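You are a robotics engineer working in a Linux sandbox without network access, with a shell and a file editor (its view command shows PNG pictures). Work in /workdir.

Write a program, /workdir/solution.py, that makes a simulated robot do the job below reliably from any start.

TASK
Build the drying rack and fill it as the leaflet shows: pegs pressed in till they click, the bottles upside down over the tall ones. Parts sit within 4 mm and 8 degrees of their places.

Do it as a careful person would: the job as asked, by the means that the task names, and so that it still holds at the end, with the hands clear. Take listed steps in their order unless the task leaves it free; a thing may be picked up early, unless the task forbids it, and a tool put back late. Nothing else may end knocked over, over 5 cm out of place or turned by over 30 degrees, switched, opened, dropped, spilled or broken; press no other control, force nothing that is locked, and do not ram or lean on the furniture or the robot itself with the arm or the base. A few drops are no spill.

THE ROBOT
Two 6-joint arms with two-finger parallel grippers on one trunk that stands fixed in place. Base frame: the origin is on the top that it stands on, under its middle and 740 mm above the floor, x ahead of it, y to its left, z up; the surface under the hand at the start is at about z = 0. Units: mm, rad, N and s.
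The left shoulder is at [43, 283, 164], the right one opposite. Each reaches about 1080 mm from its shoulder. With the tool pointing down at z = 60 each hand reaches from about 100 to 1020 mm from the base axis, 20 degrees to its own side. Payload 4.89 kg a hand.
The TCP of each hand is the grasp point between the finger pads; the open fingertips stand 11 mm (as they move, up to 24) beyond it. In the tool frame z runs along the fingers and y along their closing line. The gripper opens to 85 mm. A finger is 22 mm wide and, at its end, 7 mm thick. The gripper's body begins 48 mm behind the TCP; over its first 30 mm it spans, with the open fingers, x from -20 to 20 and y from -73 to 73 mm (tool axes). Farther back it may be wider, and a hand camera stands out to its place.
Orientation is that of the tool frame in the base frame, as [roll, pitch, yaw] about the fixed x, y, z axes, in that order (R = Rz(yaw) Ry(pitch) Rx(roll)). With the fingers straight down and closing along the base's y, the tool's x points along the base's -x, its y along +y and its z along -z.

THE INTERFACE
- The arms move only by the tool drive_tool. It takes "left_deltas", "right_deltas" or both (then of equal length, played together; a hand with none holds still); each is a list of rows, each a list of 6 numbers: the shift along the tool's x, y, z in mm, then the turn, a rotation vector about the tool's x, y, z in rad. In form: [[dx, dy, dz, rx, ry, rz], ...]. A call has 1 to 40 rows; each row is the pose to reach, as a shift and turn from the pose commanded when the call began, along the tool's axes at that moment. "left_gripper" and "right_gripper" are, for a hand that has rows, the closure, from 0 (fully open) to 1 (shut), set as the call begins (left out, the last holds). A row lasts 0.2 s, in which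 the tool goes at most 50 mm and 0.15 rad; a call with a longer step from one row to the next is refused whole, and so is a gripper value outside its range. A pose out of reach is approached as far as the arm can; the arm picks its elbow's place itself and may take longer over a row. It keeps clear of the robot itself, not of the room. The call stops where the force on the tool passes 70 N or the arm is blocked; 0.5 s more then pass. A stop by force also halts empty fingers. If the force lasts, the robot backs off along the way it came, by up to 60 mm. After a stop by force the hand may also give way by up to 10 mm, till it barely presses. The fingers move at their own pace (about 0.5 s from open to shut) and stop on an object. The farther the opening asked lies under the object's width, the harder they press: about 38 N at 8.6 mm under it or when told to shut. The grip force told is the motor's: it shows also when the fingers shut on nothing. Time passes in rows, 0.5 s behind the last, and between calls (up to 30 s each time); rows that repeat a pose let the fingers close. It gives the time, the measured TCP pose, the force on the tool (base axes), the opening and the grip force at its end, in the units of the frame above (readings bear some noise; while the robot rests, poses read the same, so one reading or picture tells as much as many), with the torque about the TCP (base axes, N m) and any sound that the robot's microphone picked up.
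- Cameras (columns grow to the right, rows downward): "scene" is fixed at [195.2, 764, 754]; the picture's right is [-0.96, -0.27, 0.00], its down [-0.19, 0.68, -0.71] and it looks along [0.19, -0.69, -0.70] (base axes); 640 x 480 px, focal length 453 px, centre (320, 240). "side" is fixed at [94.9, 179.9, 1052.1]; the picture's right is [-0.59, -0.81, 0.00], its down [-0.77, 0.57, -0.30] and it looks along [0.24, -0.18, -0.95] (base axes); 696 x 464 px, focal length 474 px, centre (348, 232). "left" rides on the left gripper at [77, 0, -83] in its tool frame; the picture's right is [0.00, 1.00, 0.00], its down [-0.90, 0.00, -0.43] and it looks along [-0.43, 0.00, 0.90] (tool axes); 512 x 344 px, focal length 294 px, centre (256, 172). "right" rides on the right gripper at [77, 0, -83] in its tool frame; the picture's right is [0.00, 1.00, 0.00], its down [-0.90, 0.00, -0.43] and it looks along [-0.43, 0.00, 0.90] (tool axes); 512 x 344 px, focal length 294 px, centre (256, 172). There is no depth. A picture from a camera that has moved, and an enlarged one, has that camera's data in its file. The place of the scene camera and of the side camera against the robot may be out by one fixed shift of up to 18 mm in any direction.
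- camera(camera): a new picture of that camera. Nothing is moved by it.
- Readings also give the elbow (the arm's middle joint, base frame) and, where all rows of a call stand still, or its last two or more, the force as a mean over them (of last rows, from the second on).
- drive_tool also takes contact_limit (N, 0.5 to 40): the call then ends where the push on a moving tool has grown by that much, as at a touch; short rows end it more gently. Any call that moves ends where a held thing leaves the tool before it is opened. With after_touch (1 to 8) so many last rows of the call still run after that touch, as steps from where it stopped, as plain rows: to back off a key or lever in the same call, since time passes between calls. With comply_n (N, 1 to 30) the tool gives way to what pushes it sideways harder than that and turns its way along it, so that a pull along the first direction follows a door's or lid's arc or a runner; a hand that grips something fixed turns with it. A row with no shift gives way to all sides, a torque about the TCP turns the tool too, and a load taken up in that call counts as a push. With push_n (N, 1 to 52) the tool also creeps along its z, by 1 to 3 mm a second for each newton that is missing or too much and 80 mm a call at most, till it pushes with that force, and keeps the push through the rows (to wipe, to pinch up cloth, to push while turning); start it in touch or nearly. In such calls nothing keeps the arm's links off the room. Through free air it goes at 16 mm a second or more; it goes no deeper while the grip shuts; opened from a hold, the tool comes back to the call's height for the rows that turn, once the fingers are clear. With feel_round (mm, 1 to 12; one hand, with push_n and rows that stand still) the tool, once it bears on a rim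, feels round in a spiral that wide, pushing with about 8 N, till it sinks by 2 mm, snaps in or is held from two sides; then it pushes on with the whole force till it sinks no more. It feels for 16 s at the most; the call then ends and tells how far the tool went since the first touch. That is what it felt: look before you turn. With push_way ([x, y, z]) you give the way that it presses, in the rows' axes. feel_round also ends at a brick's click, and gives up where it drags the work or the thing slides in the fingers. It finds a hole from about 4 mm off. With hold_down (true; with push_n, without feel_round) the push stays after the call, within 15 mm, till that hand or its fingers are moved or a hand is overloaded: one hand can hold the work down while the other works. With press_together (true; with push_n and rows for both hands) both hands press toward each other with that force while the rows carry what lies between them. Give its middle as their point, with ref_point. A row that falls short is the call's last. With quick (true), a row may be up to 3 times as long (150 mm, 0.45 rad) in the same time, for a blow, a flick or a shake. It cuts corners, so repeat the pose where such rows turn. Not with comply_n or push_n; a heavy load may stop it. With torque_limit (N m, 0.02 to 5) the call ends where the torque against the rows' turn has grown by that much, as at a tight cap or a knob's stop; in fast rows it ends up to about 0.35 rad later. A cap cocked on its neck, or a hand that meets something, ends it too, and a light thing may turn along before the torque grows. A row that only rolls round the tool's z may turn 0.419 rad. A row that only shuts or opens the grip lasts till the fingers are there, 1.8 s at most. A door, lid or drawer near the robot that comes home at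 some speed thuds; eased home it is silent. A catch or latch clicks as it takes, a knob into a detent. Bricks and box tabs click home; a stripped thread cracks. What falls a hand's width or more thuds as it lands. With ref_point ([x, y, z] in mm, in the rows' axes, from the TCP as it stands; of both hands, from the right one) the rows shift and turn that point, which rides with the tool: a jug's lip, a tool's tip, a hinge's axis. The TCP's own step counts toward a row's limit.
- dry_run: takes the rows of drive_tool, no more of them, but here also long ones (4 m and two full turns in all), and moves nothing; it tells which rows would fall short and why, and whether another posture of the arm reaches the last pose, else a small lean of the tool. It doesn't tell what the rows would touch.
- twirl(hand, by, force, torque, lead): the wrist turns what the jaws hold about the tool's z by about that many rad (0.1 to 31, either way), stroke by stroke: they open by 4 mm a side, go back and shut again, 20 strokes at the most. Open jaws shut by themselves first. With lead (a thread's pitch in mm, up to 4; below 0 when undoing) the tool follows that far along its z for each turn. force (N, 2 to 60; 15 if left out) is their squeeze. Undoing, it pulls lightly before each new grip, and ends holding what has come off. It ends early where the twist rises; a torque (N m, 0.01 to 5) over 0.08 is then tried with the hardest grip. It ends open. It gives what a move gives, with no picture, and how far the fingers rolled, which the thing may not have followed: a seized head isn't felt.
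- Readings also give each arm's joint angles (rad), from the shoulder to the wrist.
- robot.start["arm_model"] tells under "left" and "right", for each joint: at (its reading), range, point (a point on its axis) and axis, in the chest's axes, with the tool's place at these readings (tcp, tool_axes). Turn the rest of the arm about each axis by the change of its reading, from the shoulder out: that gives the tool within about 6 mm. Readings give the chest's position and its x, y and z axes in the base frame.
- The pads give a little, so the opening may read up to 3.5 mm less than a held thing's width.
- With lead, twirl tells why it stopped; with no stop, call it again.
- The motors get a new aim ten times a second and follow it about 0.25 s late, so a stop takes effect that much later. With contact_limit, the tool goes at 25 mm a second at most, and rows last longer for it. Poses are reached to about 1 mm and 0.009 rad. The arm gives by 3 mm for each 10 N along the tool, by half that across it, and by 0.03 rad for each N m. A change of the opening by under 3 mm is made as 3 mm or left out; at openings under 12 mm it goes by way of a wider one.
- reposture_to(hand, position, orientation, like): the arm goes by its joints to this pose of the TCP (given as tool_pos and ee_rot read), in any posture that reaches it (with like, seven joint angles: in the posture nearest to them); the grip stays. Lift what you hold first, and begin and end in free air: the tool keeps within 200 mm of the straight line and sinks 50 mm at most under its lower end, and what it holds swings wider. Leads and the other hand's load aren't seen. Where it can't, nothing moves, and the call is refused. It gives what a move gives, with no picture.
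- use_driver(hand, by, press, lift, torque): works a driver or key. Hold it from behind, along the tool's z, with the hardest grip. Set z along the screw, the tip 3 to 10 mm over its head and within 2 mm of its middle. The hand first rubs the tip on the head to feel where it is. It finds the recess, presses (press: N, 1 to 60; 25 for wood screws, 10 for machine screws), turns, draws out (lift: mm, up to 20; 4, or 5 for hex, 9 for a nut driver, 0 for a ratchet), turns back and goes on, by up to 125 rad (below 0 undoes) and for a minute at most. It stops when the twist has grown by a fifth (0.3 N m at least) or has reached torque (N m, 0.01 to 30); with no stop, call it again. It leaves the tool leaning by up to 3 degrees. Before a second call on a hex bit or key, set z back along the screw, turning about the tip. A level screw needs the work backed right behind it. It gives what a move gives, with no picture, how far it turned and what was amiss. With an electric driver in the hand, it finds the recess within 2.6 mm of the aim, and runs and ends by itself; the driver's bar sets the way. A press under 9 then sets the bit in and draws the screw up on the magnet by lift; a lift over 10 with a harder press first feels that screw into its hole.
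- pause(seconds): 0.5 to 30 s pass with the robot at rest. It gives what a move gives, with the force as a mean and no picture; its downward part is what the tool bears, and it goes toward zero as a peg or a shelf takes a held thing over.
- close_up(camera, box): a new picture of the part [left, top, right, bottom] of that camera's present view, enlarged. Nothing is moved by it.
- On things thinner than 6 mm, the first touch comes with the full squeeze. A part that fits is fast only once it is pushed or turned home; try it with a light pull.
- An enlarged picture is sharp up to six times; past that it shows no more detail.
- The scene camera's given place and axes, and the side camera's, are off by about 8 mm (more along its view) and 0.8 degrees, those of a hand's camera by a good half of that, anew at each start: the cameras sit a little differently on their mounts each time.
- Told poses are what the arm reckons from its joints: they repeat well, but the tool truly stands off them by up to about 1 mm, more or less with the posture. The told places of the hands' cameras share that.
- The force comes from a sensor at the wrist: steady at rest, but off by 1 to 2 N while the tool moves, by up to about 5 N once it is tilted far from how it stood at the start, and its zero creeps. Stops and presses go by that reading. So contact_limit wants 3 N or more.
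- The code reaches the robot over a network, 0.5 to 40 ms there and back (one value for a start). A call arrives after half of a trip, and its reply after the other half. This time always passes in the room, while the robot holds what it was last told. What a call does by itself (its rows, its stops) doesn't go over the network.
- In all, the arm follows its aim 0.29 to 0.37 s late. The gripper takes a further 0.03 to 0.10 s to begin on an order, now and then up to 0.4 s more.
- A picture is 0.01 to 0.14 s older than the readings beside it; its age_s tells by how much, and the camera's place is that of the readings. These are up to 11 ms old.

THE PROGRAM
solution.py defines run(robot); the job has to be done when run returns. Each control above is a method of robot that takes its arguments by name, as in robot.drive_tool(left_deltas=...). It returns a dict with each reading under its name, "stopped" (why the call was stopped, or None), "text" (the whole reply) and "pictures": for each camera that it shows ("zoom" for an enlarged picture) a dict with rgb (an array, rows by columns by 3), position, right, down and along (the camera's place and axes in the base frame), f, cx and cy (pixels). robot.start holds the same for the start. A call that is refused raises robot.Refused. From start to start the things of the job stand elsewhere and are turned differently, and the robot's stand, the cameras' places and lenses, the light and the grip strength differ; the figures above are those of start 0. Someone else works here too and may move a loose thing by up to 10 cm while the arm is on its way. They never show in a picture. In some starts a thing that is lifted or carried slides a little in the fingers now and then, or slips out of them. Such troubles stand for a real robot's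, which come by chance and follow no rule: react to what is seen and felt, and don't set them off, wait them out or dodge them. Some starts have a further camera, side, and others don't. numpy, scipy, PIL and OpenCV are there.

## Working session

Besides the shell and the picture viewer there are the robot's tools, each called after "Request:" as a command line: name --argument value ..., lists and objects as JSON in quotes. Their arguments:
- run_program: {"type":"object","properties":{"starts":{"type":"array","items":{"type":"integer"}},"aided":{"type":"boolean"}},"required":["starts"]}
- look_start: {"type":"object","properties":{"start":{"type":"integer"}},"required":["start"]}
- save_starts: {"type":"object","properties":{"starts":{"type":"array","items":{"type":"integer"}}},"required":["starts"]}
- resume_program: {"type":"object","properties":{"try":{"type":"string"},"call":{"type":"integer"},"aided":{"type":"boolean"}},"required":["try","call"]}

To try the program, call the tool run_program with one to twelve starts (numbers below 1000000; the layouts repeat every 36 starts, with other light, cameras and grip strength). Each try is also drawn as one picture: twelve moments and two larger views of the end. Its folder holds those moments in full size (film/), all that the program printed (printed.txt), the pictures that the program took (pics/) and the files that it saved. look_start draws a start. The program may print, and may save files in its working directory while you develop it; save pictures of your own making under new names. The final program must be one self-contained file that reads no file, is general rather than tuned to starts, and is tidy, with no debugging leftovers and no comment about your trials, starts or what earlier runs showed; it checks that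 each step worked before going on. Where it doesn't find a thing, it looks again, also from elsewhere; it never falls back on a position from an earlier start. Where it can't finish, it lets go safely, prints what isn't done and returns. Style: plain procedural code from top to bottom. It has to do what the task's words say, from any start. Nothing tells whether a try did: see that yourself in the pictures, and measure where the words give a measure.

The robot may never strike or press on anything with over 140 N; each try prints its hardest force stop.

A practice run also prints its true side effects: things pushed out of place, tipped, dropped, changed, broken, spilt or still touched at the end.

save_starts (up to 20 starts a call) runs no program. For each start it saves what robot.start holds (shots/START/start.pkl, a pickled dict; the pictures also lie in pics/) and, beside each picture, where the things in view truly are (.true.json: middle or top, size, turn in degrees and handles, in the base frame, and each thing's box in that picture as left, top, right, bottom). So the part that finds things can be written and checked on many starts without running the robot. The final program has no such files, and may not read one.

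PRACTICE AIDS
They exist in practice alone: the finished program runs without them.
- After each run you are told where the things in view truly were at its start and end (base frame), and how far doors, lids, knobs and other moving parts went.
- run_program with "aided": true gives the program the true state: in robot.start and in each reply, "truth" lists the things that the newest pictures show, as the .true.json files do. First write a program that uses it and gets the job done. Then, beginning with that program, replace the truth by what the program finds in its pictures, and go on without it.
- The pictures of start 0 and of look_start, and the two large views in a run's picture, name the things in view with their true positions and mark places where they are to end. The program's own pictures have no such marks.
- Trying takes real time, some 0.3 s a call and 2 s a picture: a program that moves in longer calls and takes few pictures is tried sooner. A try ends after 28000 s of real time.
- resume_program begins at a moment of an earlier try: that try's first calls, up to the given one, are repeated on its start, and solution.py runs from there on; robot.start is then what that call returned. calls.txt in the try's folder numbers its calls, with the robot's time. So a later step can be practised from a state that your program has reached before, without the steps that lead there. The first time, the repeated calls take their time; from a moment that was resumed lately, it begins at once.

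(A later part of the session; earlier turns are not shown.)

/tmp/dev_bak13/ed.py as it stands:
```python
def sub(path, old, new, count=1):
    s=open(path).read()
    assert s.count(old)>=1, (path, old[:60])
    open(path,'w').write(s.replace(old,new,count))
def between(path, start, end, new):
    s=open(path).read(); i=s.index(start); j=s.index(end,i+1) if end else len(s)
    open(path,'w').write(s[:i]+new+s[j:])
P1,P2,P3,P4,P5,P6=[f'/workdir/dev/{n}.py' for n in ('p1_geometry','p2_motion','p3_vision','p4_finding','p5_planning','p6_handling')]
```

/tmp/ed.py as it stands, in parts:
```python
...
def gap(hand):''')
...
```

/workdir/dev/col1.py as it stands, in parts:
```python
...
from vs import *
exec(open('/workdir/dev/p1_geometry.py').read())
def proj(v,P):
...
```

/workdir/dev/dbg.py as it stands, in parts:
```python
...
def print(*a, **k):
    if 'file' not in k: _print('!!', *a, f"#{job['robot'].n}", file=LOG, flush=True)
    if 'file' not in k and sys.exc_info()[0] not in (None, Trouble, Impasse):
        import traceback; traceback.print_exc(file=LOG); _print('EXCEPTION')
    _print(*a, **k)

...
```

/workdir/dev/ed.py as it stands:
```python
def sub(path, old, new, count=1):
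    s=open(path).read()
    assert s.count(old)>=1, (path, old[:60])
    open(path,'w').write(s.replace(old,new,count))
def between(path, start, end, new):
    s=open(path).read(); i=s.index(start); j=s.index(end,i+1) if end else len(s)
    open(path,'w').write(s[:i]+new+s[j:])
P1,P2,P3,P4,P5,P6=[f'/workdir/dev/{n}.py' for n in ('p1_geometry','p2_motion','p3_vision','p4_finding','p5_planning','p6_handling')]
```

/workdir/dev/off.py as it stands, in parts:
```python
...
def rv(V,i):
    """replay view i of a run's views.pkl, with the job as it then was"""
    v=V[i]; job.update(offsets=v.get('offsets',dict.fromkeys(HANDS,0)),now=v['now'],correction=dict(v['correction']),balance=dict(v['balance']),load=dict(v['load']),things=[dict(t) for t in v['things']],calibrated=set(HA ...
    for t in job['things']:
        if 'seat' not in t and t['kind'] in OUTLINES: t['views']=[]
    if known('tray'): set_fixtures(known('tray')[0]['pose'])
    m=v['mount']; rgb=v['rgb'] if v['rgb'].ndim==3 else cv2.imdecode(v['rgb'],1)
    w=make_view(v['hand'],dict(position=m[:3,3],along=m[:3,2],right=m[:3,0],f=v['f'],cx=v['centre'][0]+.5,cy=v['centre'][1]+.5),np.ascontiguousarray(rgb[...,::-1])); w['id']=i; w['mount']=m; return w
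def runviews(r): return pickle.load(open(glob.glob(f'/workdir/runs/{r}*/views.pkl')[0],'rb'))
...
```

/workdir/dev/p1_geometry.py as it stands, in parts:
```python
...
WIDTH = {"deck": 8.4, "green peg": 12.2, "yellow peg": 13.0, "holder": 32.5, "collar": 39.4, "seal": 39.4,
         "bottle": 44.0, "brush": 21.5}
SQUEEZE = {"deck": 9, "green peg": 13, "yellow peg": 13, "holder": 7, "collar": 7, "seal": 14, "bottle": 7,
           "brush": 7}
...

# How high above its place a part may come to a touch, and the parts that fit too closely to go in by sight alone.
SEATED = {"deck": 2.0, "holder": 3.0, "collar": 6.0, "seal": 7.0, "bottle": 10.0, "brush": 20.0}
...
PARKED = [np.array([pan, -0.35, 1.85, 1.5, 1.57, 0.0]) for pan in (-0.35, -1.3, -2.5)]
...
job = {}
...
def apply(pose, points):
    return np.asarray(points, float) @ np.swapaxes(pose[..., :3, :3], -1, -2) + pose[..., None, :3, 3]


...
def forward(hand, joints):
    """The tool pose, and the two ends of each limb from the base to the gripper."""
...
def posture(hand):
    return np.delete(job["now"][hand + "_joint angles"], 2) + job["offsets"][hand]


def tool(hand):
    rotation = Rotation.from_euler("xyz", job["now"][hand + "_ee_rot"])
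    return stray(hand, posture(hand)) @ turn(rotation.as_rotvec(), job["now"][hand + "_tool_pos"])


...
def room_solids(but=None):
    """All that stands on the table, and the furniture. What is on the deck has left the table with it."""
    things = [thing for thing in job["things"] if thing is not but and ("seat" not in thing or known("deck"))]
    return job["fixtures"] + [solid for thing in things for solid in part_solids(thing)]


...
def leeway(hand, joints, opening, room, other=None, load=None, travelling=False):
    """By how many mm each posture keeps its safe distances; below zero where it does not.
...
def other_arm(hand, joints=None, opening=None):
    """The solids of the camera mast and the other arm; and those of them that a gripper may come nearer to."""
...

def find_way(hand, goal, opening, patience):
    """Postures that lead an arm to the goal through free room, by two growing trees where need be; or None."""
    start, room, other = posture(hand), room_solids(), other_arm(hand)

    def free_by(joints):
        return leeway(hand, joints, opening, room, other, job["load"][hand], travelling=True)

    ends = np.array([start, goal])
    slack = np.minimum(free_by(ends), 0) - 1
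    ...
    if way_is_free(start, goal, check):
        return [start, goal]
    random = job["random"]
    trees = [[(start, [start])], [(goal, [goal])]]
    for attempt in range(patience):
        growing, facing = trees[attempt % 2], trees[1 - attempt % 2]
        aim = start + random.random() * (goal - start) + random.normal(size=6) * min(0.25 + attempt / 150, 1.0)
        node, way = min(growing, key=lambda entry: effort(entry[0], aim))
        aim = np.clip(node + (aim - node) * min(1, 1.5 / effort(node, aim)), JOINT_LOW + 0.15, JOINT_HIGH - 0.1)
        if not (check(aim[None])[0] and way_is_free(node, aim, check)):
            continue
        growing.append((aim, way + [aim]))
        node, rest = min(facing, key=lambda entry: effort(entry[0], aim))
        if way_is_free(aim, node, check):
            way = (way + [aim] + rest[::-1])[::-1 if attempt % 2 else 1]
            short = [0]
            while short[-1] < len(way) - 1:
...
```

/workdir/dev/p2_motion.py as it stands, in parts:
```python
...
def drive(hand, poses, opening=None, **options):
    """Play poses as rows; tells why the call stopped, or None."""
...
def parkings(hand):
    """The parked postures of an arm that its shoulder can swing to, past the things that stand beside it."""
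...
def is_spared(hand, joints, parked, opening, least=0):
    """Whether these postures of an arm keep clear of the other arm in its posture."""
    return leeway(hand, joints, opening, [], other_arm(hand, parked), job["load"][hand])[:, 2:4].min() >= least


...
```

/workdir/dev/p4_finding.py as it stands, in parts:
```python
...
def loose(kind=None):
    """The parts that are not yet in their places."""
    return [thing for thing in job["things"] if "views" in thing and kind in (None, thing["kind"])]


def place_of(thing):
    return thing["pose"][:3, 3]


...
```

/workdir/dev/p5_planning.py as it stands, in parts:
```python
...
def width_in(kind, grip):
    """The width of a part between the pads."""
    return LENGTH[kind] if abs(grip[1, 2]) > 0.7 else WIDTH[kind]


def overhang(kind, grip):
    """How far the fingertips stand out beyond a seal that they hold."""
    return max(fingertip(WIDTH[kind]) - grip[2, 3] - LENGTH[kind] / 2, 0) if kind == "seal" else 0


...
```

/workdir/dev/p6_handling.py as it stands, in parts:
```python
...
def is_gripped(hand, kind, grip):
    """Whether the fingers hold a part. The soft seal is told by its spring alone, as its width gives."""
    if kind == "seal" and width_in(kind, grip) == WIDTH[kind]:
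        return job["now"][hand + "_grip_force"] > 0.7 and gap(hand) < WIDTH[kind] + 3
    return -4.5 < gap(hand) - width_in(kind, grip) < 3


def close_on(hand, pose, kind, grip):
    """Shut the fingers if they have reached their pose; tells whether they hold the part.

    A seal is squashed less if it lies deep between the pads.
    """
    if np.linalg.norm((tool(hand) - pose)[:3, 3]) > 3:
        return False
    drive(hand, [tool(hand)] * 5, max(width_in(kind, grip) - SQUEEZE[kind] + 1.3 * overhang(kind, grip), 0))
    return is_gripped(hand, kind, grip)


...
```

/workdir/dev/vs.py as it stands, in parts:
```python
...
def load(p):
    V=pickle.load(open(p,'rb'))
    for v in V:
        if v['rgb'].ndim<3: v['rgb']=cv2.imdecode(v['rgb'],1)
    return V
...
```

Request:
run_program --starts '[36020,36278,36504,36757,37011,37264]'

```text
start 36020: the program ran to its end; ended at 1389 s after 982 calls; force stops 0; side effects: none; picture: runs/049_start36020/film.png
truly, at the start (base frame, mm): white peg deck middle [410.0, 250.0, 24.0], turned -90.0 degrees; small blue bottle middle [474.0, -80.0, 62.0], turned 55.0 degrees; small blue bottle middle [553.0, -506.0, 21.0], turned 176.0 degrees; small blue bottle middle [382.0, -276.0, 62.0], turned 26.0 degrees; black collar middle [256.0, 315.0, 15.0], turned -59.0 degrees; orange seal middle [315.0, -200.0, 17.0], turned -90.0 degrees; black collar middle [202.0, 69.0, 15.0], turned 172.0 degrees; orange seal middle [315.0, -275.0, 17.0], turned -90.0 degrees; teal brush holder middle [269.0, -332.0, 37.0], turned -2.0 degrees; pink neck brush middle [382.0, -355.0, 70.0], turned -90.0 degrees; tall green peg middle [230.0, -190.0, 51.0], turned -90.0 degrees; tall green peg middle [230.0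, -245.0, 51.0], turned -90.0 degrees; tall green peg middle [230.0, -300.0, 51.0], turned -90.0 degrees; short yellow peg middle [287.0, 257.0, 12.0], turned -177.0 degrees; short yellow peg middle [178.0, 263.0, 6.0], turned -105.0 degrees; short yellow peg middle [162.0, 314.0, 6.0], turned -18.0 degrees
truly, at the end (base frame, mm): white peg deck middle [318.0, -20.0, 36.0], turned -90.0 degrees; small blue bottle middle [357.0, 64.0, 79.0], turned 80.0 degrees; small blue bottle middle [357.0, -53.0, 79.0], turned -83.0 degrees; small blue bottle middle [357.0, 6.0, 79.0], turned 168.0 degrees; black collar middle [276.0, 8.0, 32.0], turned -43.0 degrees; orange seal middle [275.0, -45.0, 26.0], turned -60.0 degrees; black collar middle [275.0, 62.0, 32.0], turned 141.0 degrees; orange seal middle [275.0, -100.0, 26.0], turned -66.0 degrees; teal brush holder middle [358.0, -105.0, 54.0], turned -2.0 degrees; pink neck brush middle [356.0, -105.0, 91.0], turned -30.0 degrees; tall green peg middle [358.0, 64.0, 67.0], turned -76.0 degrees; tall green peg middle [357.0, 6.0, 67.0], turned -61.0 degrees; tall green peg middle [357.0, -52.0, 67.0], turned -60.0 degrees; short yellow peg middle [276.0, 61.0, 48.0], turned -121.0 degrees; short yellow peg middle [275.0, -100.0, 48.0], turned -34.0 degrees; short yellow peg middle [276.0, 7.0, 48.0], turned -76.0 degrees
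Trouble: the yellow peg is no longer where it was.
Trouble: the bottle is no longer where it was.
The rack is built and filled.

start 36278: the program ran to its end; ended at 1246 s after 987 calls; force stops 0; side effects: none; picture: runs/049_start36278/film.png
truly, at the start (base frame, mm): white peg deck middle [410.0, 350.0, 24.0], turned -90.0 degrees; small blue bottle middle [479.0, 186.0, 62.0], turned -14.0 degrees; small blue bottle middle [579.0, -165.0, 21.0], turned 84.0 degrees; small blue bottle middle [414.0, -172.0, 62.0], turned -154.0 degrees; black collar middle [281.0, 398.0, 15.0], turned 171.0 degrees; orange seal middle [315.0, -100.0, 17.0], turned -90.0 degrees; black collar middle [186.0, 116.0, 13.0], turned -35.0 degrees; orange seal middle [315.0, -175.0, 17.0], turned -90.0 degrees; teal brush holder middle [314.0, -303.0, 37.0], turned -70.0 degrees; pink neck brush middle [382.0, -255.0, 70.0], turned -90.0 degrees; tall green peg middle [230.0, -90.0, 51.0], turned -90.0 degrees; tall green peg middle [230.0, -145.0, 51.0], turned -90.0 degrees; tall green peg middle [230.0, -200.0, 51.0], turned -90.0 degrees; short yellow peg middle [238.0, 472.0, 12.0], turned 75.0 degrees; short yellow peg middle [298.0, 463.0, 12.0], turned -74.0 degrees; short yellow peg middle [213.0, 360.0, 12.0], turned 60.0 degrees
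truly, at the end (base frame, mm): white peg deck middle [318.0, 81.0, 36.0], turned -90.0 degrees; small blue bottle middle [358.0, 165.0, 79.0], turned -151.0 degrees; small blue bottle middle [359.0, 49.0, 79.0], turned 72.0 degrees; small blue bottle middle [357.0, 108.0, 79.0], turned -42.0 degrees; black collar middle [276.0, 109.0, 32.0], turned 111.0 degrees; orange seal middle [276.0, 54.0, 26.0], turned -119.0 degrees; black collar middle [277.0, 161.0, 32.0], turned -34.0 degrees; orange seal middle [276.0, 1.0, 26.0], turned 0.0 degrees; teal brush holder middle [358.0, -3.0, 54.0], turned -26.0 degrees; pink neck brush middle [357.0, -6.0, 91.0], turned -45.0 degrees; tall green peg middle [358.0, 165.0, 67.0], turned -75.0 degrees; tall green peg middle [358.0, 107.0, 67.0], turned -76.0 degrees; tall green peg middle [358.0, 49.0, 67.0], turned -77.0 degrees; short yellow peg middle [276.0, 55.0, 48.0], turned 154.0 degrees; short yellow peg middle [276.0, 108.0, 48.0], turned 87.0 degrees; short yellow peg middle [276.0, 1.0, 48.0], turned 25.0 degrees
Trouble: the green peg lies otherwise than it seemed.
Trouble: the green peg lies otherwise than it seemed.
Trouble: the green peg is no longer where it was.
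Trouble: the yellow peg is no longer where it was.
The rack is built and filled.

start 36504: the program ran to its end; ended at 1416 s after 1057 calls; force stops 0; side effects: none; picture: runs/049_start36504/film.png
truly, at the start (base frame, mm): white peg deck middle [419.0, 346.0, 24.0], turned -104.0 degrees; small blue bottle middle [408.0, -98.0, 62.0], turned 25.0 degrees; small blue bottle middle [431.0, -179.0, 62.0], turned -141.0 degrees; small blue bottle middle [485.0, -287.0, 62.0], turned -132.0 degrees; black collar middle [267.0, 405.0, 15.0], turned 81.0 degrees; orange seal middle [315.0, -100.0, 17.0], turned -90.0 degrees; black collar middle [187.0, 74.0, 13.0], turned 50.0 degrees; orange seal middle [315.0, -175.0, 17.0], turned -90.0 degrees; teal brush holder middle [138.0, -273.0, 31.0], turned 107.0 degrees; pink neck brush middle [382.0, -255.0, 70.0], turned -90.0 degrees; tall green peg middle [230.0, -90.0, 51.0], turned -90.0 degrees; tall green peg middle [230.0, -145.0, 51.0], turned -90.0 degrees; tall green peg middle [230.0, -200.0, 51.0], turned -90.0 degrees; short yellow peg middle [140.0, 319.0, 6.0], turned -157.0 degrees; short yellow peg middle [232.0, 458.0, 12.0], turned 54.0 degrees; short yellow peg middle [177.0, 404.0, 6.0], turned 82.0 degrees
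truly, at the end (base frame, mm): white peg deck middle [320.0, 80.0, 36.0], turned -90.0 degrees; small blue bottle middle [361.0, 163.0, 79.0], turned 122.0 degrees; small blue bottle middle [360.0, 106.0, 79.0], turned -38.0 degrees; small blue bottle middle [361.0, 45.0, 79.0], turned 160.0 degrees; black collar middle [278.0, 105.0, 32.0], turned 80.0 degrees; orange seal middle [278.0, 52.0, 26.0], turned -40.0 degrees; black collar middle [277.0, 159.0, 32.0], turned 95.0 degrees; orange seal middle [278.0, -1.0, 26.0], turned -45.0 degrees; teal brush holder middle [359.0, -5.0, 54.0], turned 135.0 degrees; pink neck brush middle [359.0, -6.0, 91.0], turned -46.0 degrees; tall green peg middle [360.0, 164.0, 67.0], turned -74.0 degrees; tall green peg middle [360.0, 105.0, 67.0], turned -75.0 degrees; tall green peg middle [360.0, 48.0, 67.0], turned 165.0 degrees; short yellow peg middle [278.0, 107.0, 49.0], turned 52.0 degrees; short yellow peg middle [278.0, 53.0, 48.0], turned -116.0 degrees; short yellow peg middle [278.0, -1.0, 48.0], turned 80.0 degrees
Trouble: the left arm was stopped: stopped in row 7 (left hand): the held thing left the tool; the commanded pose is now the measured one.
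Trouble: the deck has slipped out of the left hand.
Trouble: the right arm was stopped: stopped in row 7 (right hand): the held thing left the tool; the commanded pose is now the measured one.
Trouble: the green peg has slipped out of the right hand.
Trouble: there is no free way for the right arm.
Trouble: there is no free way for the left arm.
Trouble: the left arm was stopped: stopped in row 9 (left hand): the held thing left the tool; the commanded pose is now the measured one.
Trouble: the collar has slipped out of the left hand.
Trouble: the collar is no longer where it was.
The rack is built and filled.

start 36757: the program ran to its end; ended at 1303 s after 929 calls; force stops 0; side effects: none; picture: runs/049_start36757/film.png
truly, at the start (base frame, mm): white peg deck middle [410.0, 250.0, 24.0], turned -90.0 degrees; small blue bottle middle [396.0, -206.0, 62.0], turned 90.0 degrees; small blue bottle middle [384.0, -292.0, 62.0], turned 176.0 degrees; small blue bottle middle [500.0, -360.0, 62.0], turned -74.0 degrees; black collar middle [288.0, 344.0, 15.0], turned 142.0 degrees; orange seal middle [315.0, -200.0, 17.0], turned -90.0 degrees; black collar middle [299.0, 152.0, 15.0], turned -145.0 degrees; orange seal middle [315.0, -275.0, 17.0], turned -90.0 degrees; teal brush holder middle [267.0, -347.0, 37.0], turned 2.0 degrees; pink neck brush middle [382.0, -355.0, 70.0], turned -90.0 degrees; tall green peg middle [230.0, -190.0, 51.0], turned -90.0 degrees; tall green peg middle [230.0, -245.0, 51.0], turned -90.0 degrees; tall green peg middle [230.0, -300.0, 51.0], turned -90.0 degrees; short yellow peg middle [205.0, 241.0, 12.0], turned -101.0 degrees; short yellow peg middle [167.0, 270.0, 6.0], turned 153.0 degrees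; short yellow peg middle [165.0, 321.0, 6.0], turned 30.0 degrees
truly, at the end (base frame, mm): white peg deck middle [322.0, -22.0, 36.0], turned -89.0 degrees; small blue bottle middle [361.0, 62.0, 79.0], turned 33.0 degrees; small blue bottle middle [363.0, 5.0, 79.0], turned -55.0 degrees; small blue bottle middle [363.0, -53.0, 79.0], turned -134.0 degrees; black collar middle [280.0, 5.0, 32.0], turned 128.0 degrees; orange seal middle [281.0, -50.0, 26.0], turned -73.0 degrees; black collar middle [278.0, 59.0, 32.0], turned -159.0 degrees; orange seal middle [281.0, -103.0, 26.0], turned -58.0 degrees; teal brush holder middle [364.0, -105.0, 54.0], turned 5.0 degrees; pink neck brush middle [363.0, -108.0, 91.0], turned -30.0 degrees; tall green peg middle [360.0, 63.0, 67.0], turned -75.0 degrees; tall green peg middle [361.0, 5.0, 67.0], turned -59.0 degrees; tall green peg middle [362.0, -53.0, 67.0], turned -74.0 degrees; short yellow peg middle [280.0, -50.0, 48.0], turned -26.0 degrees; short yellow peg middle [279.0, 4.0, 48.0], turned 17.0 degrees; short yellow peg middle [281.0, -104.0, 48.0], turned -127.0 degrees
Trouble: the collar is no longer where it was.
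The rack is built and filled.

start 37011: the program ran to its end; ended at 1239 s after 934 calls; force stops 0; side effects: none; picture: runs/049_start37011/film.png
truly, at the start (base frame, mm): white peg deck middle [410.0, 250.0, 24.0], turned -90.0 degrees; small blue bottle middle [446.0, -44.0, 62.0], turned 144.0 degrees; small blue bottle middle [337.0, -414.0, 62.0], turned -76.0 degrees; small blue bottle middle [225.0, -491.0, 21.0], turned -175.0 degrees; black collar middle [289.0, 339.0, 15.0], turned 36.0 degrees; orange seal middle [315.0, -200.0, 17.0], turned -90.0 degrees; black collar middle [215.0, 384.0, 14.0], turned 160.0 degrees; orange seal middle [315.0, -275.0, 17.0], turned -90.0 degrees; teal brush holder middle [248.0, -357.0, 37.0], turned 140.0 degrees; pink neck brush middle [382.0, -355.0, 70.0], turned -90.0 degrees; tall green peg middle [230.0, -190.0, 51.0], turned -90.0 degrees; tall green peg middle [230.0, -245.0, 51.0], turned -90.0 degrees; tall green peg middle [230.0, -300.0, 51.0], turned -90.0 degrees; short yellow peg middle [167.0, 348.0, 6.0], turned 14.0 degrees; short yellow peg middle [174.0, 281.0, 6.0], turned 71.0 degrees; short yellow peg middle [237.0, 321.0, 12.0], turned -152.0 degrees
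truly, at the end (base frame, mm): white peg deck middle [318.0, -19.0, 36.0], turned -90.0 degrees; small blue bottle middle [360.0, 64.0, 79.0], turned -23.0 degrees; small blue bottle middle [359.0, 7.0, 79.0], turned 92.0 degrees; small blue bottle middle [359.0, -52.0, 79.0], turned 103.0 degrees; black collar middle [276.0, 61.0, 32.0], turned 21.0 degrees; orange seal middle [277.0, -46.0, 26.0], turned -60.0 degrees; black collar middle [277.0, 7.0, 32.0], turned 144.0 degrees; orange seal middle [277.0, -100.0, 26.0], turned -60.0 degrees; teal brush holder middle [358.0, -105.0, 54.0], turned 128.0 degrees; pink neck brush middle [358.0, -105.0, 91.0], turned -31.0 degrees; tall green peg middle [358.0, 65.0, 67.0], turned -76.0 degrees; tall green peg middle [358.0, 7.0, 67.0], turned -61.0 degrees; tall green peg middle [358.0, -51.0, 67.0], turned -60.0 degrees; short yellow peg middle [276.0, -100.0, 48.0], turned 35.0 degrees; short yellow peg middle [276.0, 8.0, 48.0], turned 13.0 degrees; short yellow peg middle [276.0, -46.0, 48.0], turned -66.0 degrees
The rack is built and filled.

start 37264: the program ran to its end; ended at 1248 s after 960 calls; force stops 0; side effects: none; picture: runs/049_start37264/film.png
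truly, at the start (base frame, mm): white peg deck middle [428.0, 426.0, 24.0], turned 90.0 degrees; small blue bottle middle [467.0, 61.0, 62.0], turned -142.0 degrees; small blue bottle middle [377.0, -267.0, 62.0], turned -175.0 degrees; small blue bottle middle [455.0, -175.0, 62.0], turned 57.0 degrees; black collar middle [182.0, 451.0, 13.0], turned -102.0 degrees; orange seal middle [315.0, -50.0, 17.0], turned -90.0 degrees; black collar middle [299.0, 365.0, 15.0], turned -100.0 degrees; orange seal middle [315.0, -125.0, 17.0], turned -90.0 degrees; teal brush holder middle [214.0, -237.0, 37.0], turned 89.0 degrees; pink neck brush middle [382.0, -205.0, 70.0], turned -90.0 degrees; tall green peg middle [230.0, -40.0, 51.0], turned -90.0 degrees; tall green peg middle [230.0, -95.0, 51.0], turned -90.0 degrees; tall green peg middle [230.0, -150.0, 51.0], turned -90.0 degrees; short yellow peg middle [304.0, 507.0, 12.0], turned -9.0 degrees; short yellow peg middle [212.0, 398.0, 12.0], turned -72.0 degrees; short yellow peg middle [272.0, 428.0, 12.0], turned 71.0 degrees
truly, at the end (base frame, mm): white peg deck middle [321.0, 130.0, 36.0], turned -90.0 degrees; small blue bottle middle [362.0, 213.0, 79.0], turned -70.0 degrees; small blue bottle middle [362.0, 96.0, 79.0], turned -9.0 degrees; small blue bottle middle [362.0, 156.0, 79.0], turned -11.0 degrees; black collar middle [279.0, 155.0, 32.0], turned -172.0 degrees; orange seal middle [279.0, 102.0, 26.0], turned -45.0 degrees; black collar middle [279.0, 211.0, 32.0], turned -115.0 degrees; orange seal middle [279.0, 48.0, 26.0], turned 114.0 degrees; teal brush holder middle [362.0, 45.0, 54.0], turned 118.0 degrees; pink neck brush middle [362.0, 44.0, 91.0], turned -61.0 degrees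; tall green peg middle [361.0, 214.0, 67.0], turned -90.0 degrees; tall green peg middle [361.0, 155.0, 67.0], turned -75.0 degrees; tall green peg middle [362.0, 98.0, 67.0], turned -76.0 degrees; short yellow peg middle [279.0, 157.0, 48.0], turned -11.0 degrees; short yellow peg middle [279.0, 48.0, 49.0], turned 34.0 degrees; short yellow peg middle [279.0, 211.0, 48.0], turned 115.0 degrees
Trouble: the deck has slid in the left hand.
Trouble: the left arm was stopped: stopped in row 7 (left hand): the held thing left the tool; the commanded pose is now the measured one.
Trouble: the yellow peg has slipped out of the left hand.
Trouble: the yellow peg is no longer where it was.
Trouble: there is no free way for the right arm.
Trouble: there is no free way for the right arm.
Trouble: the seal has slipped out of the right hand.
The rack is built and filled.
```

```bash
cd /workdir; rm -rf /tmp/dev_bak13; cp -r dev /tmp/dev_bak13; du -sh runs/049_start36020/*  | sort -h | tail -3; grep -n -B8 -A4 "no free way" runs/049_start36504/log.txt | cut -c1-200 | head -60
```

```text
35M	runs/049_start36020/cp_9.pkl
35M	runs/049_start36020/cp_surveyed.pkl
108M	runs/049_start36020/pics
193-take ['yellow peg', (-42, 27)] #419 t479
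194-  plan yellow peg [140.72 318.63   6.5 ] z[ 0.42 -0.91 -0.  ] m0.91: right hand over lean 12 pitch 78 grip [ 8.8   0.   19.32] open 21.0
195-   no way right patience 400
196-   detour right n4 effort 7.6/5.3 top 377 back 124 patience 400 load None
197-  scan v71 right {'yellow peg': 3, 'holder': 1, 'collar': 2, 'seal': 2, 'bottle': 3, 'brush': 1}
198-  plan yellow peg [140.65 318.4    6.5 ] z[ 0.42 -0.91 -0.  ] m0.89: right hand over lean 25 pitch 65 grip [16.31  0.   15.59] open 21.0
199-   no way right patience 400
200-   no way right patience 400
201:!! Trouble: there is no free way for the right arm. #426
202-take ['yellow peg', (-42, 27)] #426 t494
203-  plan yellow peg [140.65 318.4    6.5 ] z[ 0.42 -0.91 -0.  ] m0.89: left hand over lean 35 pitch 55 grip [17.2   0.   13.15] open 21.0
204-   no way left patience 25
205-   no way right patience 400
--
212-   no way right patience 400
213-   no way right patience 400
214-   no way right patience 400
215-   no way right patience 400
216-   no way right patience 400
217-   no way right patience 400
218-   no way right patience 400
219-   no way right patience 400
220:!! Trouble: there is no free way for the left arm. #433
221-take ['yellow peg', (-42, 27)] #433 t530
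222-  plan yellow peg [140.65 318.4    6.5 ] z[ 0.42 -0.91 -0.  ] m0.89: right hand over lean 35 pitch 55 grip [17.2   0.   13.15] open 21.0
223-  scan v72 right {'yellow peg': 3, 'holder': 1, 'collar': 2, 'seal': 2, 'bottle': 3, 'brush': 1}
224-  plan yellow peg [140.37 318.3    6.5 ] z[ 0.42 -0.91 -0.  ] m0.87: right hand over lean 35 pitch 55 grip [17.2   0.   13.15] open 21.0
```

```bash
cd /workdir && grep -n -B7 -A3 "no free way" runs/049_start37264/log.txt | cut -c1-200 | head -40; grep -n -B12 -A26 "seal has slipped" runs/049_start37264/log.txt | cut -c1-200
```

```text
353-   fit take collar v[104, 110, 112, 113] [180.92 450.83  11.33] d[-0.01 -0.06  0.09] 0.1deg m0.79 s1.00 
354-   close right True err [-0.12 -0.29 -0.3 ] gap 39.6 grip 33.1 F [0.5, 0.3, 1.1]
355-put ['right', (-42, 27)] #660 t833
356-   no way right patience 400
357-   no way right patience 400
358-   no way right patience 400
359-   no way right patience 400
360:!! Trouble: there is no free way for the right arm. #660
361-put ['right', (-42, 27)] #660 t833
362-   no way right patience 400
363-   no way right patience 400
364-   no way right patience 400
365-   no way right patience 400
366:!! Trouble: there is no free way for the right arm. #660
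367-put ['right', (-42, 27)] #660 t833
368-   detour right n3 effort 4.7/3.3 top 241 back 223 patience 400 load collar
369-   fit check_grip collar v[114] [276.95 130.23 140.9 ] d[-0.64 -0.26  0.61] 1.2deg m0.89 s0.62 
397-checkpoint 11 call 714 time 904.4
398-take ['seal', (-42, -81)] #714 t904
399-  plan seal [ 314.95 -125.17   17.  ] z[-0.  0.  1.] m0.90: right put lean 0 pitch 0 grip [ 0.    0.   16.47] open 47.4
400-  scan v123 right {'seal': 1, 'bottle': 3, 'brush': 1}
401-  plan seal [ 314.76 -125.14   17.  ] z[-0.  0.  1.] m0.88: right put lean 0 pitch 0 grip [ 0.    0.   16.47] open 47.4
402-   detour right n3 effort 2.4/1.4 top 266 back 289 patience 400 load None
403-  scan v124 right {'seal': 1, 'bottle': 3, 'brush': 1}
404-   fit take seal v[125] [ 314.26 -125.29   17.96] d[-0.34 -0.05  1.13] 0.3deg m0.97 s1.00 
405-   fit take seal v[118, 123, 125] [ 314.76 -125.26   16.76] d[ 0.16 -0.02 -0.08] 0.3deg m0.91 s1.00 
406-   fit take seal v[126] [ 314.26 -125.     17.41] d[-0.5   0.26  0.65] 0.7deg m0.97 s1.00 
407-   fit take seal v[118, 123, 125, 126] [ 314.62 -125.16   16.94] d[-0.14  0.1   0.19] 0.2deg m0.91 s1.00 
408-   close right True err [-0.21  0.86 -0.4 ] gap 30.0 grip 1.3 F [0.4, -0.3, 2.6]
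409:!! Trouble: the seal has slipped out of the right hand. #734
410-survey [] #734 t927
411-   #735 right {'right_gripper': 0.0} pos [ 351.8 -146.8  324.9] F [0.4 0.6 0.4] gap 84.8 grip 0.0 | heard: thud
412-  scan v127 right {'seal': 1, 'bottle': 3, 'brush': 1}
413-take ['seal', (-42, -81)] #739 t929
414-  plan seal [ 313.8  -115.98   17.  ] z[ 0. -0.  1.] m0.70: right put lean 0 pitch 0 grip [ 0.    0.   19.77] open 47.4
415-  scan v128 right {'seal': 1, 'bottle': 3, 'brush': 1}
416-  plan seal [ 314.13 -115.9    17.  ] z[0. 0. 1.] m0.80: right put lean 0 pitch 0 grip [ 0.    0.   19.77] open 47.4
417-   detour right n3 effort 3.0/2.6 top 199 back 314 patience 400 load None
418-  scan v129 right {'seal': 1, 'bottle': 3, 'brush': 1}
419-   fit take seal v[130] [ 313.75 -115.86   18.81] d[-0.53 -0.26  1.45] 0.7deg m0.97 s1.00 
420-   fit take seal v[127, 128, 130] [ 314.19 -115.68   17.36] d[-0.09 -0.08 -0.01] 0.5deg m0.83 s1.00 
421-   fit take seal v[131] [ 313.52 -115.71   18.34] d[-0.67 -0.03  0.98] 0.4deg m0.97 s1.00 
422-   fit take seal v[127, 128, 130, 131] [ 314.08 -115.62   17.38] d[-0.11  0.06  0.03] 0.5deg m0.85 s1.00 
423-   close right True err [-0.44 -0.03 -0.75] gap 25.6 grip 3.8 F [-0.8, -1.5, 4.8]
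424-put ['right', (-42, -81)] #759 t954
425-   detour right n3 effort 3.6/1.1 top 326 back 279 patience 400 load seal
426-   fit refit_deck deck v[132] [320.37 129.22  23.47] d[-0.44 -0.04 -0.  ] 0.0deg m0.82 s0.40 
427-   #769 right {'contact_limit': 5.0} pos [279.1  48.4  45.9] F [ 0.1 -0.4  1.4] gap 38.4 grip 33.7 | stopped in row 13 (right hand): touch
428-   let go at [278.81  48.    25.39] tilt 0.2 lean 0 F [0.1, -0.4, 1.4]
429-   fit refit_deck deck v[133] [320.62 129.02  23.46] d[ 0.25 -0.2  -0.  ] 0.0deg m0.89 s0.53 
430-   fit is_seated seal v[133] [278.52  47.46  26.58] d[-0.46 -0.38  0.02] 0.0deg m0.89 s0.88 
431-   seated seal (-42, -81) True
432-checkpoint 12 call 776 time 972.5
433-take ['bottle', (40, 84)] #776 t972
434-  plan bottle [465.37  61.81  59.36] z[ 0.03 -0.02 -1.  ] m0.51: left hand over lean 2 pitch 180 grip [ 0.    0.   20.84] open 52.0
435-  scan v134 left {'bottle': 3, 'brush': 1}
```

```bash
cd /workdir && for r in runs/0{0,1,2}*; do rm -rf $r/pics; done; df -h /workdir | tail -1; cat > /tmp/t21.py <<'EOF'
import pickle,glob
for f in sorted(glob.glob('/workdir/runs/04[0239]*/views.pkl')+glob.glob('/workdir/runs/03[89]*/views.pkl')):
    V=pickle.load(open(f,'rb')); o=[]; e=[]
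    for v in V:
        for h,l in v['load'].items():
            if l and l['kind']=='seal': o.append((v['now'][h+'_finger_gap'],v['now'][h+'_grip_force']))
            if not l: e.append(v['now'][h+'_grip_force'])
    e=sorted(e); print(f.split('/')[-2],o,'empty',e[len(e)//2],e[int(len(e)*.95)],e[-3:])
EOF
python3 /tmp/t21.py; grep -h "close .* gap \(2[5-9]\|3[0-1]\)\.[0-9] grip [0-9]\." runs/049*/log.txt | cut -c1-100
```

```text
/dev/vda        252G   49G   33G  60% /
038_start21 [(26.1, 2.1), (26.5, 2.3)] empty 0.1 0.2 [0.2, 0.2, 0.2]
038_start22 [(26.0, 2.7), (26.0, 2.5)] empty 0.1 0.1 [0.2, 0.2, 0.2]
038_start23 [] empty 0.1 0.2 [0.2, 0.2, 0.2]
038_start24 [(26.4, 2.7), (26.4, 3.4)] empty 0.1 0.2 [0.2, 0.2, 0.2]
038_start25 [(26.0, 3.2), (26.4, 3.8)] empty 0.1 0.2 [0.2, 0.2, 0.2]
038_start28 [(26.0, 2.1), (26.4, 2.4)] empty 0.1 0.2 [0.2, 0.2, 0.2]
039_start101 [(26.4, 2.9), (26.4, 3.0)] empty 0.0 0.2 [0.2, 0.2, 0.3]
039_start102 [(26.0, 2.0), (26.0, 2.1)] empty 0.1 0.2 [0.2, 30.2, 30.3]
039_start104 [(26.1, 2.7), (26.1, 2.5)] empty 0.0 0.2 [0.2, 0.2, 0.2]
039_start107 [(26.0, 2.8), (26.4, 3.2)] empty 0.0 0.2 [0.2, 0.2, 0.2]
039_start110 [(24.8, 3.1), (26.0, 1.8)] empty 0.1 0.2 [0.2, 0.2, 0.2]
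039_start23 [(26.4, 3.4), (26.4, 3.7)] empty 0.1 0.2 [0.2, 0.2, 0.2]
040_start102 [(26.0, 2.3), (26.0, 2.9)] empty 0.1 0.2 [0.2, 0.2, 0.3]
040_start103 [(26.1, 2.6), (26.5, 2.2)] empty 0.1 0.1 [0.2, 0.3, 0.3]
040_start107 [(26.0, 2.8), (26.4, 3.4)] empty 0.1 0.2 [0.2, 0.2, 0.5]
040_start19 [(25.9, 3.0), (25.9, 3.5)] empty 0.0 0.1 [0.2, 0.2, 0.2]
040_start28 [] empty 0.0 0.1 [0.1, 0.1, 0.2]
040_start33 [(24.8, 3.6), (26.0, 2.0)] empty 0.1 0.2 [0.2, 0.2, 0.3]
042_start106 [(25.8, 2.6), (25.8, 2.6)] empty 0.1 0.1 [0.2, 0.3, 0.3]
042_start28 [(26.0, 1.7), (26.4, 2.6)] empty 0.1 0.1 [0.2, 0.2, 0.2]
042_start81 [(26.0, 2.6), (26.0, 2.3)] empty 0.0 0.2 [0.2, 0.3, 0.3]
042_start84 [(26.4, 3.1), (25.6, 2.4)] empty 0.1 0.2 [0.3, 0.3, 0.3]
042_start85 [(25.2, 2.8), (26.3, 2.6)] empty 0.1 0.2 [0.2, 0.2, 0.2]
042_start99 [(24.4, 3.4), (26.0, 2.5)] empty 0.1 0.1 [0.2, 0.2, 0.2]
043_start108014 [(26.1, 1.9), (26.1, 2.3)] empty 0.1 0.2 [0.3, 0.3, 0.3]
043_start144015 [(26.0, 2.8), (26.5, 3.7)] empty 0.0 0.1 [0.2, 0.2, 0.2]
043_start180016 [(26.0, 1.8), (26.0, 2.5)] empty 0.1 0.2 [0.2, 0.2, 0.3]
043_start216017 [(26.4, 3.4), (25.9, 2.6)] empty 0.1 0.2 [0.2, 0.2, 0.3]
043_start36010 [(25.1, 3.3), (24.4, 3.5)] empty 0.1 0.2 [0.2, 0.2, 0.3]
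043_start72011 [(24.0, 3.7), (26.4, 2.4)] empty 0.1 0.2 [0.2, 0.3, 0.3]
049_start36020 [(28.5, 1.2), (26.4, 2.9)] empty 0.1 0.2 [0.2, 0.2, 0.2]
049_start36278 [(30.0, 1.0), (30.0, 1.4)] empty 0.1 0.2 [0.2, 0.2, 0.3]
049_start36504 [(30.0, 1.4), (30.0, 1.2)] empty 0.1 0.1 [0.2, 0.2, 0.3]
049_start36757 [(26.3, 3.2), (26.3, 3.0)] empty 0.1 0.2 [0.2, 0.3, 0.3]
049_start37011 [(30.0, 1.5), (30.0, 2.0)] empty 0.1 0.2 [0.2, 0.3, 0.3]
049_start37264 [(30.0, 1.3), (25.6, 3.3)] empty 0.1 0.2 [26.1, 26.4, 26.6]
   close right True err [-0.35  0.4  -0.72] gap 28.5 grip 1.7 F [0.8, 0.6, 0.8]
   close right True err [-0.62  0.02 -2.05] gap 26.9 grip 4.3 F [-1.6, 4.0, 5.8]
   close right True err [-0.5   0.62  0.14] gap 30.0 grip 2.1 F [1.1, 0.1, 2.8]
   close right True err [ 0.23  0.19 -0.02] gap 30.0 grip 1.4 F [0.4, -0.6, 1.7]
   close right True err [ 0.31 -0.31 -0.31] gap 30.0 grip 1.4 F [-0.9, -0.7, 0.7]
   close right True err [ 0.39 -0.11 -0.44] gap 30.0 grip 1.5 F [-0.6, -0.3, 2.6]
   close right True err [-0.08  0.23 -0.57] gap 26.3 grip 3.3 F [-0.1, -0.7, 1.1]
   close right True err [-0.37  0.09 -1.03] gap 26.6 grip 4.0 F [-1.1, 0.5, 4.7]
   close right True err [0.33 0.14 0.16] gap 30.0 grip 2.0 F [-0.2, 0.1, 0.6]
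   close right True err [-0.98 -0.2  -0.23] gap 30.0 grip 1.9 F [-0.6, -0.2, 1.5]
   close right True err [-0.1   0.05 -0.32] gap 30.0 grip 1.7 F [0.0, -0.6, 1.2]
   close right True err [-0.21  0.86 -0.4 ] gap 30.0 grip 1.3 F [0.4, -0.3, 2.6]
   close right True err [-0.44 -0.03 -0.75] gap 25.6 grip 3.8 F [-0.8, -1.5, 4.8]
```

```bash
cd /workdir && grep -h "plan seal" runs/049_start36757/log.txt runs/049_start36020/log.txt | cut -c1-140; cat > /tmp/t22.py <<'EOF'
exec(open('/workdir/dev/off.py').read())
for r in sorted(glob.glob('/workdir/runs/04[239]*')):
    if not os.path.exists(r+'/cp_11.pkl'): continue
    n,st=pickle.load(open(r+'/cp_11.pkl','rb')); job.update(st)
    s=loose('seal')[0]; print(r[-16:],job['board'][:2,3],round(np.degrees(np.arctan2(job['board'][1,0],job['board'][0,0])),2),apply(np.linalg.inv(job['board']),[place_of(s)])[0])
EOF
python3 /tmp/t22.py
```

```text
  plan seal [ 315.3  -200.72   17.71] z[-0.    0.01  1.  ] m0.85: right put lean 0 pitch 0 grip [ 0.    0.   19.77] open 47.4
  plan seal [ 316.11 -202.09   17.01] z[-0.  0.  1.] m0.78: right put lean 0 pitch 0 grip [ 0.    0.   19.77] open 47.4
  plan seal [ 315.62 -276.47   18.09] z[-0.01  0.02  1.  ] m0.90: right put lean 2 pitch 0 grip [ 0.    0.   19.77] open 47.4
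  plan seal [ 316.04 -276.67   17.  ] z[-0.  0.  1.] m0.85: right put lean 0 pitch 0 grip [ 0.    0.   19.77] open 47.4
  plan seal [ 314.07 -200.26   17.  ] z[-0.  0.  1.] m0.80: right put lean 0 pitch 0 grip [ 0.    0.   16.47] open 47.4
  plan seal [ 314.44 -200.14   17.  ] z[0. 0. 1.] m0.81: right put lean 0 pitch 0 grip [ 0.    0.   16.47] open 47.4
  plan seal [ 314.27 -274.81   17.  ] z[0. 0. 1.] m0.79: right put lean 0 pitch 0 grip [ 0.    0.   19.77] open 47.4
  plan seal [ 313.99 -274.74   17.  ] z[-0.  0.  1.] m0.89: right put lean 0 pitch 0 grip [ 0.    0.   19.77] open 47.4
uns/042_start106 [319.43  80.07] 0.25 [  -5.76 -255.48   17.31]
runs/042_start28 [319.69 -19.68] 0.15 [  -5.48 -255.36   17.19]
runs/042_start81 [319.76  80.28] -0.01 [  -5.11 -255.35   16.61]
runs/042_start84 [320.55  80.78] 0.09 [  -5.96 -255.34   17.72]
runs/042_start85 [319.61  80.56] 0.24 [  -5.57 -255.38   17.47]
runs/042_start99 [269.99 -19.04] 0.15 [  -5.63 -255.65   16.86]
/043_start108014 [321.06 -20.53] -0.24 [  -5.08 -254.78   16.7 ]
/043_start144015 [319.84 -19.06] -0.06 [  -6.75 -254.78   20.81]
/043_start180016 [321.07 -20.25] 0.02 [  -5.96 -255.21   17.46]
/043_start216017 [319.02  80.11] -0.19 [  -4.92 -254.55   16.66]
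s/043_start36010 [ 319.97 -119.7 ] 0.09 [  -5.12 -255.4    16.79]
s/043_start72011 [320.45 -19.8 ] 0.24 [  -5.62 -255.74   16.14]
s/049_start36020 [318.95 -19.36] 0.15 [  -5.34 -255.47   16.78]
s/049_start36278 [320.89  81.88] -0.46 [  -4.95 -254.98   16.39]
s/049_start36504 [320.41  79.78] 0.14 [  -5.41 -255.11   17.38]
s/049_start36757 [321.29 -21.3 ] 0.03 [  -5.8  -255.16   18.08]
s/049_start37011 [319.76 -20.17] 0.1 [  -5.1  -255.08   17.02]
s/049_start37264 [318.82 130.02] 0.4 [  -5.71 -255.15   17.07]
```

```bash
cd /workdir && python3 - <<'EOF'
import sys; sys.path.insert(0,'/workdir/dev')
from ed import *
sub(P6,'''    """Whether the fingers hold a part. The soft seal is told by its spring alone, as its width gives."""
    if kind == "seal" and width_in(kind, grip) == WIDTH[kind]:
        return job["now"][hand + "_grip_force"] > 0.7 and gap(hand) < WIDTH[kind] + 3
''','''    """Whether the fingers hold a part. The soft seal is told by its spring alone; in doubt, it is squashed fully."""
    if kind == "seal" and width_in(kind, grip) == WIDTH[kind]:
        if job["now"][hand + "_grip_force"] < SEAL_SPRING:
            drive(hand, [tool(hand)] * 5, WIDTH[kind] - SQUEEZE[kind] - 1)
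        return job["now"][hand + "_grip_force"] >= SEAL_SPRING and gap(hand) < WIDTH[kind] + 3
''')
sub(P6,'''SQUEEZE[kind] + 1.3 * overhang(kind, grip)''','''SQUEEZE[kind] + overhang(kind, grip)''')
sub(P1,'''# How high above its place a part may come to a touch''','''# The least grip force, in N, that tells of a squashed seal.
SEAL_SPRING = 0.7

# How high above its place a part may come to a touch''')
EOF
cat > /tmp/t23.py <<'EOF'
exec(open('/workdir/dev/off.py').read())
V=runviews('049_start37264')
v=rv(V,114); goal=posture('right'); load=job['load']; left2=posture('left'); things=job['things']
v=rv(V,112); start=posture('right'); print('left',posture('left'),left2); job['load']=load; job['things']=things; job['now']=dict(job['now'],right_finger_gap=39.6)
print(start,goal,tool('right')[:3,3],forward('right',goal)[0][:3,3])
room,other=room_solids(),other_arm('right')
print(leeway('right',np.linspace(start,goal,12),39.6,room,other,load['right'],True))
for seed in range(6):
    job['random']=np.random.default_rng(seed); t=time.time(); w=find_way('right',goal,39.6,400); print(w and len(w),round(time.time()-t,1))
EOF
python3 /tmp/t23.py
```

```text
left [-0.35 -0.35  1.85  1.5   1.57 -0.01] [-0.35 -0.35  1.85  1.5   1.57 -0.01]
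[ 1.12  0.92  0.8   1.75  1.22 -1.68] [ 0.8   0.15  2.13  2.68  1.21 -0.7 ] [222.7 426.1 138.3] [278.29 118.94 157.32]
[[ 73.18  37.76  35.15  -0.11 -37.01]
 [ 81.28  57.23  34.63  -5.87 -29.79]
 [ 85.    76.17  38.94   3.91 -23.48]
 [ 85.    94.7   44.4   26.02 -18.16]
 [ 83.38 112.92  48.15  55.41 -13.87]
 [ 79.5  123.04  52.69  87.44 -10.67]
 [ 72.85 121.39  58.02 121.96  -8.6 ]
 [ 53.24 120.2   65.45 155.49  -7.68]
 [ 37.61 119.46  75.1  187.57  -7.96]
 [ 40.95 119.21  85.57 204.78  -9.44]
 [ 38.76 119.43  98.09 191.79 -12.14]
 [ 41.34 120.13 112.92 170.05 -16.06]]
None 1.0
None 1.0
None 0.9
3 0.7
None 0.8
None 0.8
```

```bash
cd /workdir && cat >> /tmp/t23.py <<'EOF'
for p in parkings('left'):
    print(p, is_spared('right',goal,p,39.6,-3), is_spared('left',p,start,85.,-3), leeway('left',p,85.,[],other_arm('left',start)))
    print(find_way('left',p,85.,400))
print(forward('left',PARKED[0])[0][:3,3])
EOF
python3 /tmp/t23.py | tail -8; sed -n 190,225p runs/049_start36504/log.txt | cut -c1-160 | uniq -c
```

```text
None 0.8
[-0.35 -0.35  1.85  1.5   1.57  0.  ] True False [[ 51.    87.2  -22.43  38.21 100.  ]]
[array([-0.35, -0.35,  1.85,  1.5 ,  1.57, -0.01]), array([-0.35, -0.35,  1.85,  1.5 ,  1.57,  0.  ])]
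[-1.3  -0.35  1.85  1.5   1.57  0.  ] True False [[ 51.    87.2  -57.65 -84.35 100.  ]]
[array([-0.35, -0.35,  1.85,  1.5 ,  1.57, -0.01]), array([-1.3 , -0.35,  1.85,  1.5 ,  1.57,  0.  ])]
[-2.5  -0.35  1.85  1.5   1.57  0.  ] True False [[ 51.    87.2   -5.71   5.53 100.  ]]
None
[430.37 412.34 348.96]
      1    #416 left {'push_n': 3} pos [279.2 158.3  69. ] F [-0.1  0.8  3.7] gap 12.9 grip 29.6 | 
      1    let go at [279.12 158.51  36.22] tilt 0.3 lean 0 F [-0.1, 0.8, 3.7]
      1 checkpoint 4 call 419 time 479.1
      1 take ['yellow peg', (-42, 27)] #419 t479
      1   plan yellow peg [140.72 318.63   6.5 ] z[ 0.42 -0.91 -0.  ] m0.91: right hand over lean 12 pitch 78 grip [ 8.8   0.   19.32] open 21.0
      1    no way right patience 400
      1    detour right n4 effort 7.6/5.3 top 377 back 124 patience 400 load None
      1   scan v71 right {'yellow peg': 3, 'holder': 1, 'collar': 2, 'seal': 2, 'bottle': 3, 'brush': 1}
      1   plan yellow peg [140.65 318.4    6.5 ] z[ 0.42 -0.91 -0.  ] m0.89: right hand over lean 25 pitch 65 grip [16.31  0.   15.59] open 21.0
      2    no way right patience 400
      1 !! Trouble: there is no free way for the right arm. #426
      1 take ['yellow peg', (-42, 27)] #426 t494
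      1   plan yellow peg [140.65 318.4    6.5 ] z[ 0.42 -0.91 -0.  ] m0.89: left hand over lean 35 pitch 55 grip [17.2   0.   13.15] open 21.0
      1    no way left patience 25
      6    no way right patience 400
      1   plan yellow peg [140.65 318.4    6.5 ] z[ 0.42 -0.91 -0.  ] m0.89: left hand over lean 35 pitch 55 grip [17.2   0.   13.15] open 21.0
      8    no way right patience 400
      1 !! Trouble: there is no free way for the left arm. #433
      1 take ['yellow peg', (-42, 27)] #433 t530
      1   plan yellow peg [140.65 318.4    6.5 ] z[ 0.42 -0.91 -0.  ] m0.89: right hand over lean 35 pitch 55 grip [17.2   0.   13.15] open 21.0
      1   scan v72 right {'yellow peg': 3, 'holder': 1, 'collar': 2, 'seal': 2, 'bottle': 3, 'brush': 1}
      1   plan yellow peg [140.37 318.3    6.5 ] z[ 0.42 -0.91 -0.  ] m0.87: right hand over lean 35 pitch 55 grip [17.2   0.   13.15] open 21.0
      1    no way right patience 400
```

```bash
cd /workdir && cat > /tmp/t24.py <<'EOF'
exec(open('/workdir/dev/off.py').read())
import inspect as I
src=open('/workdir/dev/p1_geometry.py').read(); src=src[src.index('def find_way'):]
def variant(s): exec(s,globals())
V=runviews('049_start37264'); W=runviews('049_start36504')
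def caseA():
    v=rv(V,114); goal=posture('right'); load=job['load']; things=job['things']
    v=rv(V,112); job['load']=load; job['things']=things; return goal,39.6
def caseB():
    v=rv(W,71); return PARKED[0],85.
def caseC():
    v=rv(W,71); g=posture('right'); n=dict(job['now']); n['right_joint angles']=np.insert(PARKED[0],2,0); job['now']=n; return g,85.
def caseD():
    v=rv(W,73); g=posture('right'); rv(W,72); return g,85.
for name,new in (('old','1.5'),('mix','random.choice((0.15, 0.5, 1.5))'),('mix2','(1.5 if attempt < 25 else random.uniform(0.3, 1.2) ** 2)')):
    variant(src.replace('min(1, 1.5 /','min(1, '+new+' /'))
    for c in (caseA,caseB,caseC,caseD):
        goal,o=c(); out=[]
        for seed in range(8):
            job['random']=np.random.default_rng(seed); t=time.time(); w=find_way('right',goal,o,400); out.append(f"{w and len(w)}/{time.time()-t:.1f}")
        print(name,c.__name__,out,flush=True)
EOF
python3 /tmp/t24.py
```

```text
old caseA ['None/0.9', 'None/0.9', 'None/0.9', '3/0.8', 'None/0.9', 'None/0.9', '4/0.1', 'None/0.9']
old caseB ['None/1.1', 'None/1.0', 'None/1.2', 'None/1.0', 'None/1.1', 'None/1.1', 'None/1.0', 'None/1.0']
old caseC ['None/1.0', 'None/1.1', 'None/1.0', '4/0.2', 'None/1.0', 'None/1.0', 'None/1.2', 'None/1.1']
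old caseD ['None/0.7', 'None/0.8', '5/0.8', 'None/0.7', 'None/0.6', '5/0.4', 'None/0.8', 'None/0.8']
mix caseA ['4/0.3', '4/0.2', '5/0.4', '4/0.4', '4/0.7', '4/0.4', '4/0.3', '4/0.1']
mix caseB ['None/1.3', 'None/1.4', 'None/1.3', 'None/1.4', 'None/1.3', '4/0.7', 'None/1.4', 'None/1.6']
mix caseC ['None/1.3', 'None/1.4', 'None/1.4', 'None/1.4', 'None/1.4', 'None/1.5', 'None/1.4', 'None/1.4']
mix caseD ['4/0.3', '4/0.7', '6/0.8', 'None/0.9', '6/1.1', 'None/1.0', 'None/1.1', '5/0.5']
mix2 caseA ['4/0.7', '4/0.3', '3/0.2', '4/0.6', '3/0.2', '4/0.3', '4/0.1', '4/0.1']
mix2 caseB ['None/1.3', 'None/1.4', 'None/1.3', '3/0.6', 'None/1.3', 'None/1.4', 'None/1.3', 'None/1.3']
mix2 caseC ['None/1.2', 'None/1.3', 'None/1.2', '5/0.4', 'None/1.3', 'None/1.3', 'None/1.5', 'None/1.4']
mix2 caseD ['None/0.9', '5/0.4', '6/0.2', 'None/1.1', '5/0.9', 'None/0.8', 'None/0.9', 'None/1.1']
```

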